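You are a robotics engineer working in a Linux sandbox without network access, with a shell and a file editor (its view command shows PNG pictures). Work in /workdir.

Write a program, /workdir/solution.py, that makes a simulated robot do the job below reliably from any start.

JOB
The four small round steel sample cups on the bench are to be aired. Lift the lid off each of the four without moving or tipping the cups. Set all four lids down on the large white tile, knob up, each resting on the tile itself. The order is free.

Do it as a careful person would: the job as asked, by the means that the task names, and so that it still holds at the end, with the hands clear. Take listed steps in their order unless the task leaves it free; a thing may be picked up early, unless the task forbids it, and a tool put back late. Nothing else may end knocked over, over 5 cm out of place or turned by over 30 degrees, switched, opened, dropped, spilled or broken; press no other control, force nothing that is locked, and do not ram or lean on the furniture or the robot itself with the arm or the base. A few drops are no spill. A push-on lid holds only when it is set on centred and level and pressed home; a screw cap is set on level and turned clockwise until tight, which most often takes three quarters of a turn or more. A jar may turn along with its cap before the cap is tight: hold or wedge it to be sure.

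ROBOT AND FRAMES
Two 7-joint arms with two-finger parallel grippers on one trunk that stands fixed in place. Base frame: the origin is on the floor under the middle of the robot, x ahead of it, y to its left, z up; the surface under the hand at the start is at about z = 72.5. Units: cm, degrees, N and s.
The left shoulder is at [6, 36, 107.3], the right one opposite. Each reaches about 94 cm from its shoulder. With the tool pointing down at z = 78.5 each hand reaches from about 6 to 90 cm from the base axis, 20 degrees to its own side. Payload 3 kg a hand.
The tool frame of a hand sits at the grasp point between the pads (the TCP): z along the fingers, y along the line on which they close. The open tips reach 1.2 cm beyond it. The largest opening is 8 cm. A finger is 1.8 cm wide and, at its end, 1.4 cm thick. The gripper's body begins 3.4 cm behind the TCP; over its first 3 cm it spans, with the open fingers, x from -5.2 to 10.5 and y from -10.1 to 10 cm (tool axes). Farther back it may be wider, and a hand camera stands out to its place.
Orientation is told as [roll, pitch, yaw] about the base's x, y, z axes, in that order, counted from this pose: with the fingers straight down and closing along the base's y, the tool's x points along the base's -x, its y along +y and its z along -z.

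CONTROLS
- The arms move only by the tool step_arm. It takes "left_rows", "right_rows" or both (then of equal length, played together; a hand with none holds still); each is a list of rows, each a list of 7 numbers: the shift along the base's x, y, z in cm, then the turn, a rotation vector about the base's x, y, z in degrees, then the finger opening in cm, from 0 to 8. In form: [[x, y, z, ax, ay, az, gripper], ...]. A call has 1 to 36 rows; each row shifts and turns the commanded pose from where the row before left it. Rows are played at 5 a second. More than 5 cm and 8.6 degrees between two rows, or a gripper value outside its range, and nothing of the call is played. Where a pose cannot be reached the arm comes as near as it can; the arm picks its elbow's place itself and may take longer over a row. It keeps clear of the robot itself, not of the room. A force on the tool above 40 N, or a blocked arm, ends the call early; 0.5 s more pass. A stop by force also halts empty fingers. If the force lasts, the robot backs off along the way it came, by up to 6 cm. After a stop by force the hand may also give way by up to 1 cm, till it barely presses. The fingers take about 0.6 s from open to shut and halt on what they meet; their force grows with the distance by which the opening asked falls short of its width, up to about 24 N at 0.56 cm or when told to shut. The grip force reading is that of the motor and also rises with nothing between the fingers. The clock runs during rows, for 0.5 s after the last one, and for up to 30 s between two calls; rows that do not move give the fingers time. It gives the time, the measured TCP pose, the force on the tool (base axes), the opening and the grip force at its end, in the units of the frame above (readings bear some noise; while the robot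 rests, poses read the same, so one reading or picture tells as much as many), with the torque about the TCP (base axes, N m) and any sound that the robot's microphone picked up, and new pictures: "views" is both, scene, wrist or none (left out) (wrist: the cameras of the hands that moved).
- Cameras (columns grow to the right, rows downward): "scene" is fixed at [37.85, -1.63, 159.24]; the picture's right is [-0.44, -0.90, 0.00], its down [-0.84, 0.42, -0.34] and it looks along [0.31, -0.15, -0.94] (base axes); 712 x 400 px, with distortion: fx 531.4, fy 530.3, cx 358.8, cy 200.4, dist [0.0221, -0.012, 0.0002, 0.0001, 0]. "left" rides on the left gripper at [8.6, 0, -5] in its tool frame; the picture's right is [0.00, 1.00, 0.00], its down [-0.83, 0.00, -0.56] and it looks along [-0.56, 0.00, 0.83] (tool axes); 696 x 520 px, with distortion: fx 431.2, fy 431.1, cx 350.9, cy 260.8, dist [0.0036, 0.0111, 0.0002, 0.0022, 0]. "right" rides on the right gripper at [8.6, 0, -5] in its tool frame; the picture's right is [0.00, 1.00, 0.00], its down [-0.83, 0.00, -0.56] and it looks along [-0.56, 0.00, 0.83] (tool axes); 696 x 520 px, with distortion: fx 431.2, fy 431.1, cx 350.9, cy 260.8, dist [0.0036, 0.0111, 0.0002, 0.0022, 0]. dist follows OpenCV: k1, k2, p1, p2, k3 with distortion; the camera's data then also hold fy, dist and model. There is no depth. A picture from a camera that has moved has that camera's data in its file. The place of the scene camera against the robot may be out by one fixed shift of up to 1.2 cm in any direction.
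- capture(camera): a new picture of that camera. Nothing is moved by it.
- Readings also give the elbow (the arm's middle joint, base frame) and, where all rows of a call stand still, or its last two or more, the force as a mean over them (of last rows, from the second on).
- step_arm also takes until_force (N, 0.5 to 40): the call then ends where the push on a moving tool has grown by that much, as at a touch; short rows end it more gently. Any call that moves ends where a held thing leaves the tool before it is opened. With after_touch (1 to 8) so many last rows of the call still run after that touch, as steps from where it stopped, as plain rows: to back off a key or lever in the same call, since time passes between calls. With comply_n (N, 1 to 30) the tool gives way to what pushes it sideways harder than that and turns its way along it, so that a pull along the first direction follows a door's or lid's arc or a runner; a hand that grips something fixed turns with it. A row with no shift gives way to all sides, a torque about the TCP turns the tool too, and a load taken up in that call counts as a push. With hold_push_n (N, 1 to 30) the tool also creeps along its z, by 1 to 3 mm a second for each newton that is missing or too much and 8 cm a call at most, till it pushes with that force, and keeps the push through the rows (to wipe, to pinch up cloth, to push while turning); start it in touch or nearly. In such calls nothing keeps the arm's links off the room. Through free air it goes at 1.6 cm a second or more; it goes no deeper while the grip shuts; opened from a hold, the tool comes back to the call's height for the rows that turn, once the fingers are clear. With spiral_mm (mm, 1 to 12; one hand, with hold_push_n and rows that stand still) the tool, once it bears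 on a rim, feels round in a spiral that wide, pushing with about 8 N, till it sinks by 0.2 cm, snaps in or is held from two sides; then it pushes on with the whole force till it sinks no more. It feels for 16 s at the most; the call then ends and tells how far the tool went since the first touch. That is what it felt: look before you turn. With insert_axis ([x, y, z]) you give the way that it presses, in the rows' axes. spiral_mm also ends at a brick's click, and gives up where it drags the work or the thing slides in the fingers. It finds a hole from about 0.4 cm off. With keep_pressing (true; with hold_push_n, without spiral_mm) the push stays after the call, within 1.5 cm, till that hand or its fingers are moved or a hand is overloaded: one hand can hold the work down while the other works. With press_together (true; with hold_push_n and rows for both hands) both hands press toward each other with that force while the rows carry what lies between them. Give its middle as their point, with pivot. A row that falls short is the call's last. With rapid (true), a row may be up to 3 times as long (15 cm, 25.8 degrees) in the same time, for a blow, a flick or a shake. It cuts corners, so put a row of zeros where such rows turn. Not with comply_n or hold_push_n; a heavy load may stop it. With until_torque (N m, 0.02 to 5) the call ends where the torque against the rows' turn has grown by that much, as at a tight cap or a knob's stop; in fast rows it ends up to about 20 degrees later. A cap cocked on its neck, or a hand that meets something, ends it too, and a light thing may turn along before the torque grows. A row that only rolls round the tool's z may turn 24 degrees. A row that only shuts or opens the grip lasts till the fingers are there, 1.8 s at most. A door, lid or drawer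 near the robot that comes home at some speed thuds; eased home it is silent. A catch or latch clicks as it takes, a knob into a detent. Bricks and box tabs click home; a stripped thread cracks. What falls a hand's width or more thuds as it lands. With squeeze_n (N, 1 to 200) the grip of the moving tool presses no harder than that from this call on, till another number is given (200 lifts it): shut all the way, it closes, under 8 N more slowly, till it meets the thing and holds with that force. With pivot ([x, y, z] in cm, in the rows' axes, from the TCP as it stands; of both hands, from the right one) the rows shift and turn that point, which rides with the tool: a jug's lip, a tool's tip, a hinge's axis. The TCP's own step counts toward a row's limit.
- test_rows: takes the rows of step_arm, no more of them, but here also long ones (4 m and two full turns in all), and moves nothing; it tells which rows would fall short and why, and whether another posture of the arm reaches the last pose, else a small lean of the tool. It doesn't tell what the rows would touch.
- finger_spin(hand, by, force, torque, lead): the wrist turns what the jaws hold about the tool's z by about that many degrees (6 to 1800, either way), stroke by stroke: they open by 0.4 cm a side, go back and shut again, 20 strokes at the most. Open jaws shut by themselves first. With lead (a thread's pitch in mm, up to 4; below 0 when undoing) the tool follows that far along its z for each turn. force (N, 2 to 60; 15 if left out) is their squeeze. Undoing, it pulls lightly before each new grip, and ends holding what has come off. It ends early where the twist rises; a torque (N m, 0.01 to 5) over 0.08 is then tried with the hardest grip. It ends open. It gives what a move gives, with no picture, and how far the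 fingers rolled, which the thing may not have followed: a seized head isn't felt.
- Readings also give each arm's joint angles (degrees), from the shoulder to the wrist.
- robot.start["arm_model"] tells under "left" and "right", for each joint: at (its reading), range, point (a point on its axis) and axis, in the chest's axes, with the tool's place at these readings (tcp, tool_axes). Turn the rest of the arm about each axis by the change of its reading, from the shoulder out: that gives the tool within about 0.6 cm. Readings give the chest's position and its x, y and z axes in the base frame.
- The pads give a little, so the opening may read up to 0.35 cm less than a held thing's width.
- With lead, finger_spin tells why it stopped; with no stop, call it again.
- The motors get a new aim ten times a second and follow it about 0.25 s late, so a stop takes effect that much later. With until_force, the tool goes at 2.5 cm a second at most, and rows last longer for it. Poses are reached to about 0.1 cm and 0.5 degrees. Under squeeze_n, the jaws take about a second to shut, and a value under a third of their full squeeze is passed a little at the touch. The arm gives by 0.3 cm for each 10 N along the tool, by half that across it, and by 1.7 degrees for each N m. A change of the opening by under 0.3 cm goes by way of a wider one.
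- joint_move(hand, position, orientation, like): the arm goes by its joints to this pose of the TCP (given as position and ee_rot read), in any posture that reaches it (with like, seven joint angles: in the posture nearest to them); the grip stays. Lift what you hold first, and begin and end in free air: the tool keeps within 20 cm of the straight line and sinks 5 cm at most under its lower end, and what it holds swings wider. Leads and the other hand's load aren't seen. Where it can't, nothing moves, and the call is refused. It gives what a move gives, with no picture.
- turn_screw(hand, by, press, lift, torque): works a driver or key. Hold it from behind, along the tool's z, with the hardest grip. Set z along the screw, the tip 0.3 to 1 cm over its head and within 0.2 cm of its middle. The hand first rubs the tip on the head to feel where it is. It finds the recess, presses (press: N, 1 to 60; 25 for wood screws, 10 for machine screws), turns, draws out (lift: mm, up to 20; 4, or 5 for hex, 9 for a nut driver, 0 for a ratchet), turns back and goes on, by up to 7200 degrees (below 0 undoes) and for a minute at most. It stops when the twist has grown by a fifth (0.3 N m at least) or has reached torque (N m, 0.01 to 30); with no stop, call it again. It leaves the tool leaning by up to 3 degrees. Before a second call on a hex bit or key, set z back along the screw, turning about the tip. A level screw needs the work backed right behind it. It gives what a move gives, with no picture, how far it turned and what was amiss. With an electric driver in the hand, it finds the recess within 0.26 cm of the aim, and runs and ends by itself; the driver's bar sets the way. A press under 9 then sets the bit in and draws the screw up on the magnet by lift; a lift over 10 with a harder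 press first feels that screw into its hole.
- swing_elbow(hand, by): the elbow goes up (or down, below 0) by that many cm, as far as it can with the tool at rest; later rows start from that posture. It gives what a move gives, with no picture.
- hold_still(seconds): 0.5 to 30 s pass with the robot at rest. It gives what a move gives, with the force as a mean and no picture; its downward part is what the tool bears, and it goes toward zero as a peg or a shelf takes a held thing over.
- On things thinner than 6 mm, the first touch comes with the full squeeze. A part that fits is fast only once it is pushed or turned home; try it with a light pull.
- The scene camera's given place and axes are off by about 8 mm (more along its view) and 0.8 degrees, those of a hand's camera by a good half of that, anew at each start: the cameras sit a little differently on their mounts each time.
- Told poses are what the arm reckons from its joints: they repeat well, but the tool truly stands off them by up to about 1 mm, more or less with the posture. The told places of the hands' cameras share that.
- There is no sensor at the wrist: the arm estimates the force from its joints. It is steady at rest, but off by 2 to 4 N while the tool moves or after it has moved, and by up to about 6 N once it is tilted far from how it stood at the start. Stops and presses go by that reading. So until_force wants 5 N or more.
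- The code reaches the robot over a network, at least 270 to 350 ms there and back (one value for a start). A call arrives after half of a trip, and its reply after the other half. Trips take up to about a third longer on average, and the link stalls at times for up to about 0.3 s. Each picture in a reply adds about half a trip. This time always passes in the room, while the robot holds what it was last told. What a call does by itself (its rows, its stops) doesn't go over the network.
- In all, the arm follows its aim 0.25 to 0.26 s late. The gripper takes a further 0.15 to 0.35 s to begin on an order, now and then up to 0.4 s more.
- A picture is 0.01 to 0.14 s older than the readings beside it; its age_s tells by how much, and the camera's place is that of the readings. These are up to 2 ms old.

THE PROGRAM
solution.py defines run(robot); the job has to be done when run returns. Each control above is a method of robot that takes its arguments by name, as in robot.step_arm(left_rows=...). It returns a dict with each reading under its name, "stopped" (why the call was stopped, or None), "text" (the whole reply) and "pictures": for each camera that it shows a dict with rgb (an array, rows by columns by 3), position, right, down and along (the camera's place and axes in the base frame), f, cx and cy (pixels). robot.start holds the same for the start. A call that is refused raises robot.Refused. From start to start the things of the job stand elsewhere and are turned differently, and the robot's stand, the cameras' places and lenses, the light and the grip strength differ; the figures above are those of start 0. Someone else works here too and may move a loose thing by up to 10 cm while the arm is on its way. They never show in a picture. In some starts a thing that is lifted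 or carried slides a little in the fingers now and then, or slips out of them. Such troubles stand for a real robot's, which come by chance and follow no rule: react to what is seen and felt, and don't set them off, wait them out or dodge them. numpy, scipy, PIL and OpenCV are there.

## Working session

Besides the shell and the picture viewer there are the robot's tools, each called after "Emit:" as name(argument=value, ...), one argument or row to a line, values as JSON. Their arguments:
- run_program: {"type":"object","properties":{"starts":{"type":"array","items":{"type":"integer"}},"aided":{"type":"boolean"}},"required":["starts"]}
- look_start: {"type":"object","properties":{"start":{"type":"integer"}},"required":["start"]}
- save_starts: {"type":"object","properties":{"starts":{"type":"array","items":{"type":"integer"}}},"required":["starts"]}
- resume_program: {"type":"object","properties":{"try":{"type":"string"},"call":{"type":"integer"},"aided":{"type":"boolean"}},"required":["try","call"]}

Start 0 reads:
time_s: 0.0
left_position: [51.07, 10.83, 100.71]
left_ee_rot: [0.0, 0.0, 0.0]
left_contact_force: [0.0, 0.0, 0.0]
left_ft_torque: [0.0, 0.0, 0.0]
left_gripper_width: 7.99
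left_gripper_force: 0.0
left_joint angles: [21.4, -1.0, 7.8, 129.7, 0.2, 51.2, 29.1]
left_elbow: [12.69, 32.2, 139.01]
right_position: [54.52, -36.74, 91.09]
right_ee_rot: [0.0, 0.0, 0.0]
right_contact_force: [0.0, 0.0, 0.0]
right_ft_torque: [0.0, 0.0, 0.0]
right_gripper_width: 7.99
right_gripper_force: 0.0
right_joint angles: [0.3, 4.4, -1.1, 140.0, 0.2, 35.6, -1.0]
right_elbow: [16.6, -36.12, 138.19]
chest position: [0.0, -0.01, 107.3]
chest axes: [[1.0, 0.0, 0.0], [0.0, 1.0, 0.0], [0.0, 0.0, 1.0]]
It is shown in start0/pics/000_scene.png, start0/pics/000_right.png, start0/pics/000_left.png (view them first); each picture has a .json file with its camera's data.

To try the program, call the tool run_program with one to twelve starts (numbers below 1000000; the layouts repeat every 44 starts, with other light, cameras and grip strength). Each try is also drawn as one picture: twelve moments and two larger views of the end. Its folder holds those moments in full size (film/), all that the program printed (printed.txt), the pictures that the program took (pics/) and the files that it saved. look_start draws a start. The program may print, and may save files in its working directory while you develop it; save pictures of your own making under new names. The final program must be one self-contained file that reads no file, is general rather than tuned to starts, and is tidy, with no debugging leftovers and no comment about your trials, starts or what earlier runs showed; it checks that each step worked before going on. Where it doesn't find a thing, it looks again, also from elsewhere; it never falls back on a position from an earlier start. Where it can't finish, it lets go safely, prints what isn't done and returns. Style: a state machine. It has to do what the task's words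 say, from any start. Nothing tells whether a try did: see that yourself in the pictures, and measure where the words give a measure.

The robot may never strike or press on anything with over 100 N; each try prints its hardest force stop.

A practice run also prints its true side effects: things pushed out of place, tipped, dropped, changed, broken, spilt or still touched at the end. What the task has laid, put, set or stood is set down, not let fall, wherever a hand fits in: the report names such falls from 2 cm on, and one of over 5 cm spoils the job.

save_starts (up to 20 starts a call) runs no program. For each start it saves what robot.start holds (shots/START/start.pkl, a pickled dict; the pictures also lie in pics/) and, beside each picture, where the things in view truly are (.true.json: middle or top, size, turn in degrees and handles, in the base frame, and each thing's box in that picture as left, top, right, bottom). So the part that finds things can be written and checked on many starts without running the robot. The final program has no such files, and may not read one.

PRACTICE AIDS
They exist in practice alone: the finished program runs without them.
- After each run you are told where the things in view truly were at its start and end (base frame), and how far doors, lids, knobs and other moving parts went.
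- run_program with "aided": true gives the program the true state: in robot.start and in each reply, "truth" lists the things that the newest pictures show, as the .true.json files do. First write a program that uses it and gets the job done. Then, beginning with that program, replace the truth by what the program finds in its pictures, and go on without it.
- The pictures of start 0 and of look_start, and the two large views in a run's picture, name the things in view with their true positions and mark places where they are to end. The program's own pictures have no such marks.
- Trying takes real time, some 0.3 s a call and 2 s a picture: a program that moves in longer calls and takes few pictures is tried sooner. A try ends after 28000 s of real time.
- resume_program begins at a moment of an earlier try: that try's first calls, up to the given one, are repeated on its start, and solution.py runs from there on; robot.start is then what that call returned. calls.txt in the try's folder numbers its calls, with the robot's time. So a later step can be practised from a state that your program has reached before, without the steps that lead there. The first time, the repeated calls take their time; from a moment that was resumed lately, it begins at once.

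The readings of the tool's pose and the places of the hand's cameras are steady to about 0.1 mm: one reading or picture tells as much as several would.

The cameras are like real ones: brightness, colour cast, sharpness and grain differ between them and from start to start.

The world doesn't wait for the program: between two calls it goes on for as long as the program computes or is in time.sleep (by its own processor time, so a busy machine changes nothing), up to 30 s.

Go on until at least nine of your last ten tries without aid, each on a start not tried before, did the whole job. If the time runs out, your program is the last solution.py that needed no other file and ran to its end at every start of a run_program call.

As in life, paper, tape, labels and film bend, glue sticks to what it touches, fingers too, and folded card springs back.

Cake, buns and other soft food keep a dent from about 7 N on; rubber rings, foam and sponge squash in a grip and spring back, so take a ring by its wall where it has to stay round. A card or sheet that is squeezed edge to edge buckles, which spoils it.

```bash
cd /workdir; ls -laR . | head -50; cat start0/pics/*.json
```

```text
.:
total 16
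drwxr-xr-x  4 agent agent 4096 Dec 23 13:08 .
drwxr-xr-x 22 root  root  4096 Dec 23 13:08 ..
drwxr-xr-x  2 agent agent 4096 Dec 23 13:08 pics
drwxr-xr-x  3 agent agent 4096 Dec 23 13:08 start0

./pics:
total 8
drwxr-xr-x 2 agent agent 4096 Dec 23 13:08 .
drwxr-xr-x 4 agent agent 4096 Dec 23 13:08 ..

./start0:
total 12
drwxr-xr-x 3 agent agent 4096 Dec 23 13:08 .
drwxr-xr-x 4 agent agent 4096 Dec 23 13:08 ..
drwxr-xr-x 2 agent agent 4096 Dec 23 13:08 pics

./start0/pics:
total 1312
drwxr-xr-x 2 agent agent   4096 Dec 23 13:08 .
drwxr-xr-x 3 agent agent   4096 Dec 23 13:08 ..
-rw-r--r-- 1 agent agent    271 Jan  1  1970 000_left.json
-rw-r--r-- 1 agent agent 435775 Jan  1  1970 000_left.png
-rw-r--r-- 1 agent agent    271 Jan  1  1970 000_right.json
-rw-r--r-- 1 agent agent 430184 Jan  1  1970 000_right.png
-rw-r--r-- 1 agent agent    274 Jan  1  1970 000_scene.json
-rw-r--r-- 1 agent agent 447353 Jan  1  1970 000_scene.png
{"position": [42.57, 10.81, 105.81], "right": [-0.0005, 1.0, -0.0001], "down": [0.8268, 0.0005, 0.5626], "along": [0.5626, 0.0002, -0.8268], "f": 431.2, "cx": 350.9, "cy": 260.8, "fy": 431.1, "dist": [0.0036, 0.0111, 0.0002, 0.0022, 0], "model": "radial", "age_s": 0.034}{"position": [45.96, -36.65, 96.04], "right": [-0.0001, 1.0, 0.0003], "down": [0.8268, -0.0001, 0.5625], "along": [0.5625, 0.0003, -0.8268], "f": 431.2, "cx": 350.9, "cy": 260.8, "fy": 431.1, "dist": [0.0036, 0.0111, 0.0002, 0.0022, 0], "model": "radial", "age_s": 0.044}{"position": [37.85, -1.63, 159.24], "right": [-0.4427, -0.8967, 0.0], "down": [-0.8419, 0.4156, -0.3442], "along": [0.3087, -0.1524, -0.9389], "f": 531.4, "cx": 358.8, "cy": 200.4, "fy": 530.3, "dist": [0.0221, -0.012, 0.0002, 0.0001, 0], "model": "radial", "age_s": 0.047}
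```

View /workdir/start0/pics/000_scene.png

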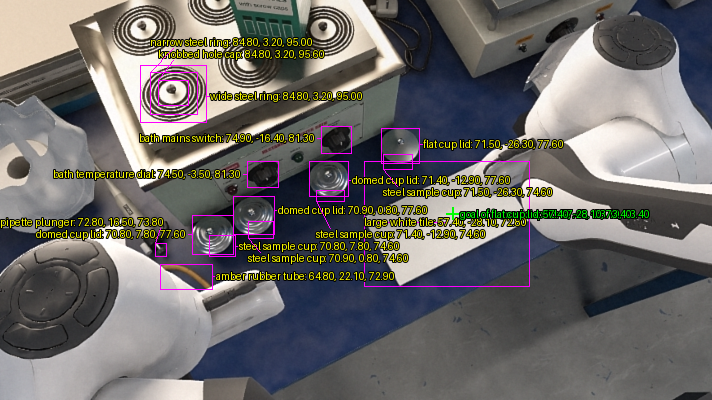

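View /workdir/start0/pics/000_right.png

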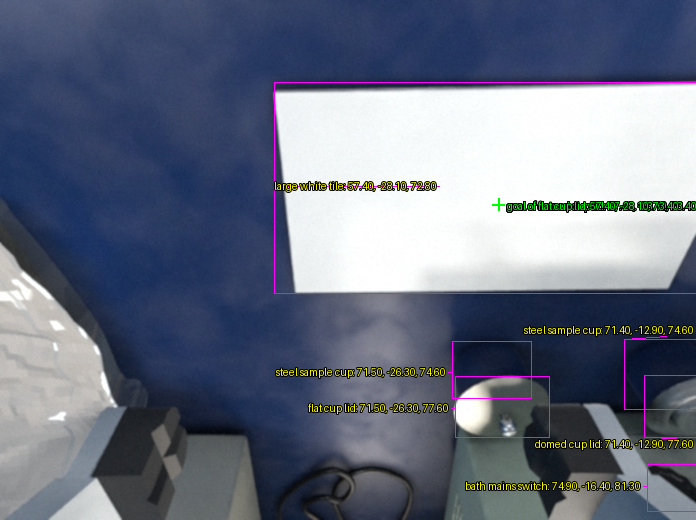

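View /workdir/start0/pics/000_left.png

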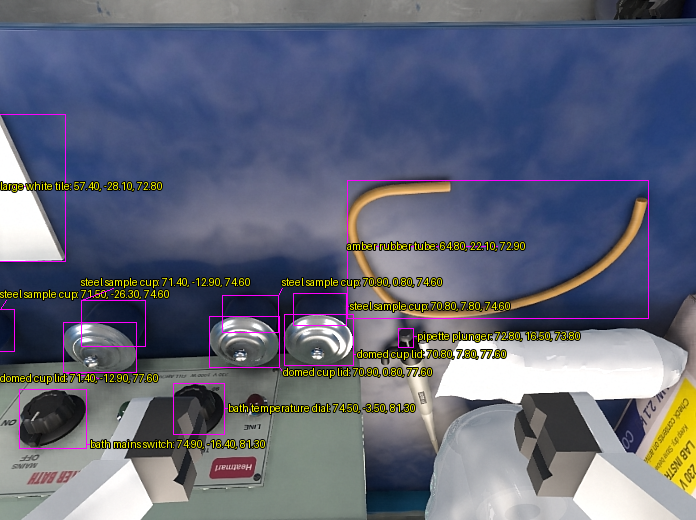

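Emit:
save_starts(
  starts=[0,1,2,3,4,5,6,7,8,9,10,11,12,13,14,15,16,17,18,19],
)

```text
shots/0: start.pkl, pics/000_scene.true.json, pics/000_right.true.json, pics/000_left.true.json
shots/1: start.pkl, pics/000_scene.true.json, pics/000_right.true.json, pics/000_left.true.json
shots/2: start.pkl, pics/000_scene.true.json, pics/000_right.true.json, pics/000_left.true.json
shots/3: start.pkl, pics/000_scene.true.json, pics/000_right.true.json, pics/000_left.true.json
shots/4: start.pkl, pics/000_scene.true.json, pics/000_right.true.json, pics/000_left.true.json
shots/5: start.pkl, pics/000_scene.true.json, pics/000_right.true.json, pics/000_left.true.json
shots/6: start.pkl, pics/000_scene.true.json, pics/000_right.true.json, pics/000_left.true.json
shots/7: start.pkl, pics/000_scene.true.json, pics/000_right.true.json, pics/000_left.true.json
shots/8: start.pkl, pics/000_scene.true.json, pics/000_right.true.json, pics/000_left.true.json
shots/9: start.pkl, pics/000_scene.true.json, pics/000_right.true.json, pics/000_left.true.json
shots/10: start.pkl, pics/000_scene.true.json, pics/000_right.true.json, pics/000_left.true.json
shots/11: start.pkl, pics/000_scene.true.json, pics/000_right.true.json, pics/000_left.true.json
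shots/12: start.pkl, pics/000_scene.true.json, pics/000_right.true.json, pics/000_left.true.json
shots/13: start.pkl, pics/000_scene.true.json, pics/000_right.true.json, pics/000_left.true.json
shots/14: start.pkl, pics/000_scene.true.json, pics/000_right.true.json, pics/000_left.true.json
shots/15: start.pkl, pics/000_scene.true.json, pics/000_right.true.json, pics/000_left.true.json
shots/16: start.pkl, pics/000_scene.true.json, pics/000_right.true.json, pics/000_left.true.json
shots/17: start.pkl, pics/000_scene.true.json, pics/000_right.true.json, pics/000_left.true.json
shots/18: start.pkl, pics/000_scene.true.json, pics/000_right.true.json, pics/000_left.true.json
shots/19: start.pkl, pics/000_scene.true.json, pics/000_right.true.json, pics/000_left.true.json
```

```bash
cd /workdir; ls shots/0/pics; cat shots/0/pics/000_scene.true.json; echo; python -c "
import pickle
d=pickle.load(open('shots/0/start.pkl','rb'))
for k,v in d.items():
    if k=='pictures':
        for c,p in v.items(): print(c,{a:(b if a!='rgb' else b.shape) for a,b in p.items()})
    else: print(k,repr(v))
"; nproc; free -g; python --version; pip list 2>/dev/null
```

```text
000_left.json
000_left.png
000_left.true.json
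000_right.json
000_right.png
000_right.true.json
000_scene.json
000_scene.png
000_scene.true.json
{"time_s": 0.0, "things": [{"name": "domed cup lid", "centre": [70.8, 7.8, 77.6], "size": [6.4, 6.4, 2.5], "yaw": -90.0, "tilt": 0, "foot_top_z": [76.3, 78.8], "box": [192, 215, 233, 254]}, {"name": "large white tile", "centre": [57.4, -28.1, 72.8], "size": [25.0, 13.0, 0.6], "yaw": -90.0, "tilt": 0, "foot_top_z": [72.5, 73.1], "box": [364, 161, 529, 286]}, {"name": "domed cup lid", "centre": [70.9, 0.8, 77.6], "size": [6.4, 6.4, 2.5], "yaw": -67.0, "tilt": 0, "foot_top_z": [76.3, 78.8], "box": [233, 196, 274, 234]}, {"name": "domed cup lid", "centre": [71.4, -12.9, 77.6], "size": [6.4, 6.4, 2.5], "yaw": -21.0, "tilt": 0, "foot_top_z": [76.3, 78.8], "box": [309, 161, 348, 196]}, {"name": "flat cup lid", "centre": [71.5, -26.3, 77.6], "size": [6.4, 6.4, 2.5], "yaw": 25.0, "tilt": 0, "foot_top_z": [76.3, 78.8], "box": [381, 128, 419, 163]}, {"name": "steel sample cup", "centre": [71.5, -26.3, 74.6], "size": [6.2, 5.9, 4.1], "yaw": 25.0, "tilt": 0, "foot_top_z": [72.5, 76.6], "box": [383, 154, 412, 169]}, {"name": "bath mains switch", "centre": [74.9, -16.4, 81.3], "handles": [[74.4, -16.4, 81.3]], "moves": "turns", "axis": [1.0, 0.03, 0.0], "pivot": [76.0, -16.3, 81.3], "now": 0.0, "shut_open": [0.0, 90.0], "box": [321, 126, 351, 153]}, {"name": "amber rubber tube", "centre": [64.8, 22.1, 72.9], "corners": [[66.7, 33.2, 72.9], [58.3, 35.9, 72.9], [57.9, 12.1, 72.9], [69.1, 14.8, 72.9]], "top_z": 72.9, "box": [160, 264, 212, 289]}, {"name": "steel sample cup", "centre": [70.8, 7.8, 74.6], "size": [6.2, 5.9, 4.1], "yaw": -90.0, "tilt": 0, "foot_top_z": [72.5, 76.6], "box": [209, 235, 235, 256]}, {"name": "bath temperature dial", "centre": [74.5, -3.5, 81.3], "handles": [[74.0, -3.5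, 81.3]], "moves": "turns", "axis": [1.0, 0.03, 0.0], "pivot": [75.5, -3.5, 81.3], "now": 0.0, "shut_open": [0.0, 260.0], "box": [247, 161, 278, 187]}, {"name": "steel sample cup", "centre": [71.4, -12.9, 74.6], "size": [6.2, 5.9, 4.1], "yaw": -21.0, "tilt": 0, "foot_top_z": [72.5, 76.6], "box": [316, 190, 344, 201]}, {"name": "steel sample cup", "centre": [70.9, 0.8, 74.6], "size": [6.2, 5.9, 4.1], "yaw": -67.0, "tilt": 0, "foot_top_z": [72.5, 76.6], "box": [248, 221, 273, 238]}, {"name": "knobbed hole cap", "centre": [84.8, 3.2, 95.6], "size": [4.0, 3.8, 1.9], "yaw": -89.0, "tilt": 0, "foot_top_z": [94.7, 96.5], "box": [158, 80, 188, 105]}, {"name": "pipette plunger", "centre": [72.8, 16.5, 73.8], "handles": [[72.5, 16.5, 73.8]], "moves": "slides", "axis": [0.97, 0.25, -0.02], "now": -0.0, "shut_open": [0.0, 1.2], "box": [155, 243, 166, 256]}, {"name": "wide steel ring", "centre": [84.8, 3.2, 95.0], "size": [8.9, 8.5, 0.7], "yaw": -89.0, "tilt": 0, "foot_top_z": [94.7, 95.3], "box": [140, 65, 206, 122]}, {"name": "narrow steel ring", "centre": [84.8, 3.2, 95.0], "size": [6.4, 6.1, 0.7], "yaw": -89.0, "tilt": 0, "foot_top_z": [94.7, 95.3], "box": [150, 72, 197, 114]}]}
stopped None
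text 'time_s: 0.0\nleft_position: [51.07, 10.83, 100.71]\nleft_ee_rot: [0.0, 0.0, 0.0]\nleft_contact_force: [0.0, 0.0, 0.0]\nleft_ft_torque: [0.0, 0.0, 0.0]\nleft_gripper_width: 7.99\nleft_gripper_force: 0.0\nleft_joint angles: [21.4, -1.0, 7.8, 129.7, 0.2, 51.2, 29.1]\nleft_elbow: [12.69, 32.2, 139.01]\nright_position: [54.52, -36.74, 91.09]\nright_ee_rot: [0.0, 0.0, 0.0]\nright_contact_force: [0.0, 0.0, 0.0]\nright_ft_torque: [0.0, 0.0, 0.0]\nright_gripper_width: 7.99\nright_gripper_force: 0.0\nright_joint angles: [0.3, 4.4, -1.1, 140.0, 0.2, 35.6, -1.0]\nright_elbow: [16.6, -36.12, 138.19]\nchest position: [0.0, -0.01, 107.3]\nchest axes: [[1.0, 0.0, 0.0], [0.0, 1.0, 0.0], [0.0, 0.0, 1.0]]'
time_s 0.0
left_position [51.07, 10.83, 100.71]
left_ee_rot [0.0, 0.0, 0.0]
left_contact_force [0.0, 0.0, 0.0]
left_ft_torque [0.0, 0.0, 0.0]
left_gripper_width 7.99
left_gripper_force 0.0
left_joint angles [21.4, -1.0, 7.8, 129.7, 0.2, 51.2, 29.1]
left_elbow [12.69, 32.2, 139.01]
right_position [54.52, -36.74, 91.09]
right_ee_rot [0.0, 0.0, 0.0]
right_contact_force [0.0, 0.0, 0.0]
right_ft_torque [0.0, 0.0, 0.0]
right_gripper_width 7.99
right_gripper_force 0.0
right_joint angles [0.3, 4.4, -1.1, 140.0, 0.2, 35.6, -1.0]
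right_elbow [16.6, -36.12, 138.19]
chest position [0.0, -0.01, 107.3]
chest axes [[1.0, 0.0, 0.0], [0.0, 1.0, 0.0], [0.0, 0.0, 1.0]]
scene {'position': array([ 37.85,  -1.63, 159.24]), 'right': array([-0.4427, -0.8967,  0.    ]), 'down': array([-0.8419,  0.4156, -0.3442]), 'along': array([ 0.3087, -0.1524, -0.9389]), 'f': 531.4, 'cx': 358.8, 'cy': 200.4, 'fy': 530.3, 'dist': array([ 0.0221, -0.012 ,  0.0002,  0.0001,  0.    ]), 'model': 'radial', 'age_s': 0.047, 'rgb': (400, 712, 3)}
right {'position': array([ 45.96, -36.65,  96.04]), 'right': array([-1.e-04,  1.e+00,  3.e-04]), 'down': array([ 8.268e-01, -1.000e-04,  5.625e-01]), 'along': array([ 5.625e-01,  3.000e-04, -8.268e-01]), 'f': 431.2, 'cx': 350.9, 'cy': 260.8, 'fy': 431.1, 'dist': array([0.0036, 0.0111, 0.0002, 0.0022, 0.    ]), 'model': 'radial', 'age_s': 0.044, 'rgb': (520, 696, 3)}
left {'position': array([ 42.57,  10.81, 105.81]), 'right': array([-5.e-04,  1.e+00, -1.e-04]), 'down': array([8.268e-01, 5.000e-04, 5.626e-01]), 'along': array([ 5.626e-01,  2.000e-04, -8.268e-01]), 'f': 431.2, 'cx': 350.9, 'cy': 260.8, 'fy': 431.1, 'dist': array([0.0036, 0.0111, 0.0002, 0.0022, 0.    ]), 'model': 'radial', 'age_s': 0.034, 'rgb': (520, 696, 3)}
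arm_model {'left': {'at': [21.41, -0.98, 7.77, 129.74, 0.16, 51.21, 29.08], 'range': [[-164.0, 164.0], [-99.0, 99.0], [-164.0, 164.0], [6.0, 174.0], [-164.0, 164.0], [-33.0, 179.0], [-209.0, 119.0]], 'point': [[6.0, 36.0, 0.0], [6.0, 36.0, 0.0], [5.5, 36.2, 31.6], [12.7, 32.18, 31.74], [43.37, 15.1, 14.12], [43.37, 15.1, 14.12], [51.06, 10.82, 3.42]], 'axis': [[0.0, 0.0, -1.0], [0.365, 0.931, 0.0], [0.0159, -0.0062, -0.9999], [0.4875, 0.8731, 0.0023], [-0.6814, 0.3789, 0.6262], [0.486, 0.874, 0.0001], [-0.0003, 0.0001, 1.0]], 'slides': [False, False, False, False, False, False, False], 'tcp': [51.07, 10.82, -6.58], 'tool_axes': [[-1.0, -0.0001, -0.0003], [-0.0001, 1.0, -0.0001], [0.0003, -0.0001, -1.0]]}, 'right': {'at': [0.27, 4.36, -1.13, 139.99, 0.15, 35.63, -0.95], 'range': [[-164.0, 164.0], [-99.0, 99.0], [-164.0, 164.0], [6.0, 174.0], [-164.0, 164.0], [-33.0, 179.0], [-209.0, 119.0]], 'point': [[6.0, -36.0, 0.0], [6.0, -36.0, 0.0], [8.4, -35.99, 31.51], [16.63, -36.11, 30.88], [45.71, -36.59, 4.49], [45.71, -36.59, 4.49], [54.51, -36.74, -6.21]], 'axis': [[0.0, 0.0, 1.0], [-0.0047, 1.0, 0.0], [0.076, 0.0004, 0.9971], [0.0149, 0.9999, -0.0015], [0.5828, -0.0099, -0.8126], [0.0171, 0.9999, 0.0], [0.0004, 0.0, -1.0]], 'slides': [False, False, False, False, False, False, False], 'tcp': [54.52, -36.74, -16.21], 'tool_axes': [[-1.0, 0.0004, -0.0004], [0.0004, 1.0, 0.0], [0.0004, 0.0, -1.0]]}}
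2
               total        used        free      shared  buff/cache   available
Mem:               3           0           3           0           0           3
Swap:              0           0           0
Python 3.13.15
```

```bash
cd /workdir; mkdir -p dev; cat > dev/mont.py <<'E'
import sys
from PIL import Image, ImageDraw
def mont(files,out,cols=2,scale=1.0,labels=None):
    ims=[Image.open(f).convert('RGB') if isinstance(f,str) else Image.fromarray(f) for f in files]
    w=int(max(i.width for i in ims)*scale);h=int(max(i.height for i in ims)*scale)
    rows=(len(ims)+cols-1)//cols
    M=Image.new('RGB',(w*cols,h*rows))
    for k,i in enumerate(ims):
        i=i.resize((int(i.width*scale),int(i.height*scale)),Image.LANCZOS)
        ImageDraw.Draw(i).text((3,3),str(labels[k]) if labels else (files[k] if isinstance(files[k],str) else str(k)),fill=(255,255,0))
        M.paste(i,((k%cols)*w,(k//cols)*h))
    M.save(out)
if __name__=='__main__':
    mont(sys.argv[4:],sys.argv[1],int(sys.argv[2]),float(sys.argv[3]))
E
python dev/mont.py dev/m1.png 2 1 shots/{0..7}/pics/000_scene.png; python dev/mont.py dev/m2.png 3 0.9 shots/{8..19}/pics/000_scene.png
```

```text
(no output)
```

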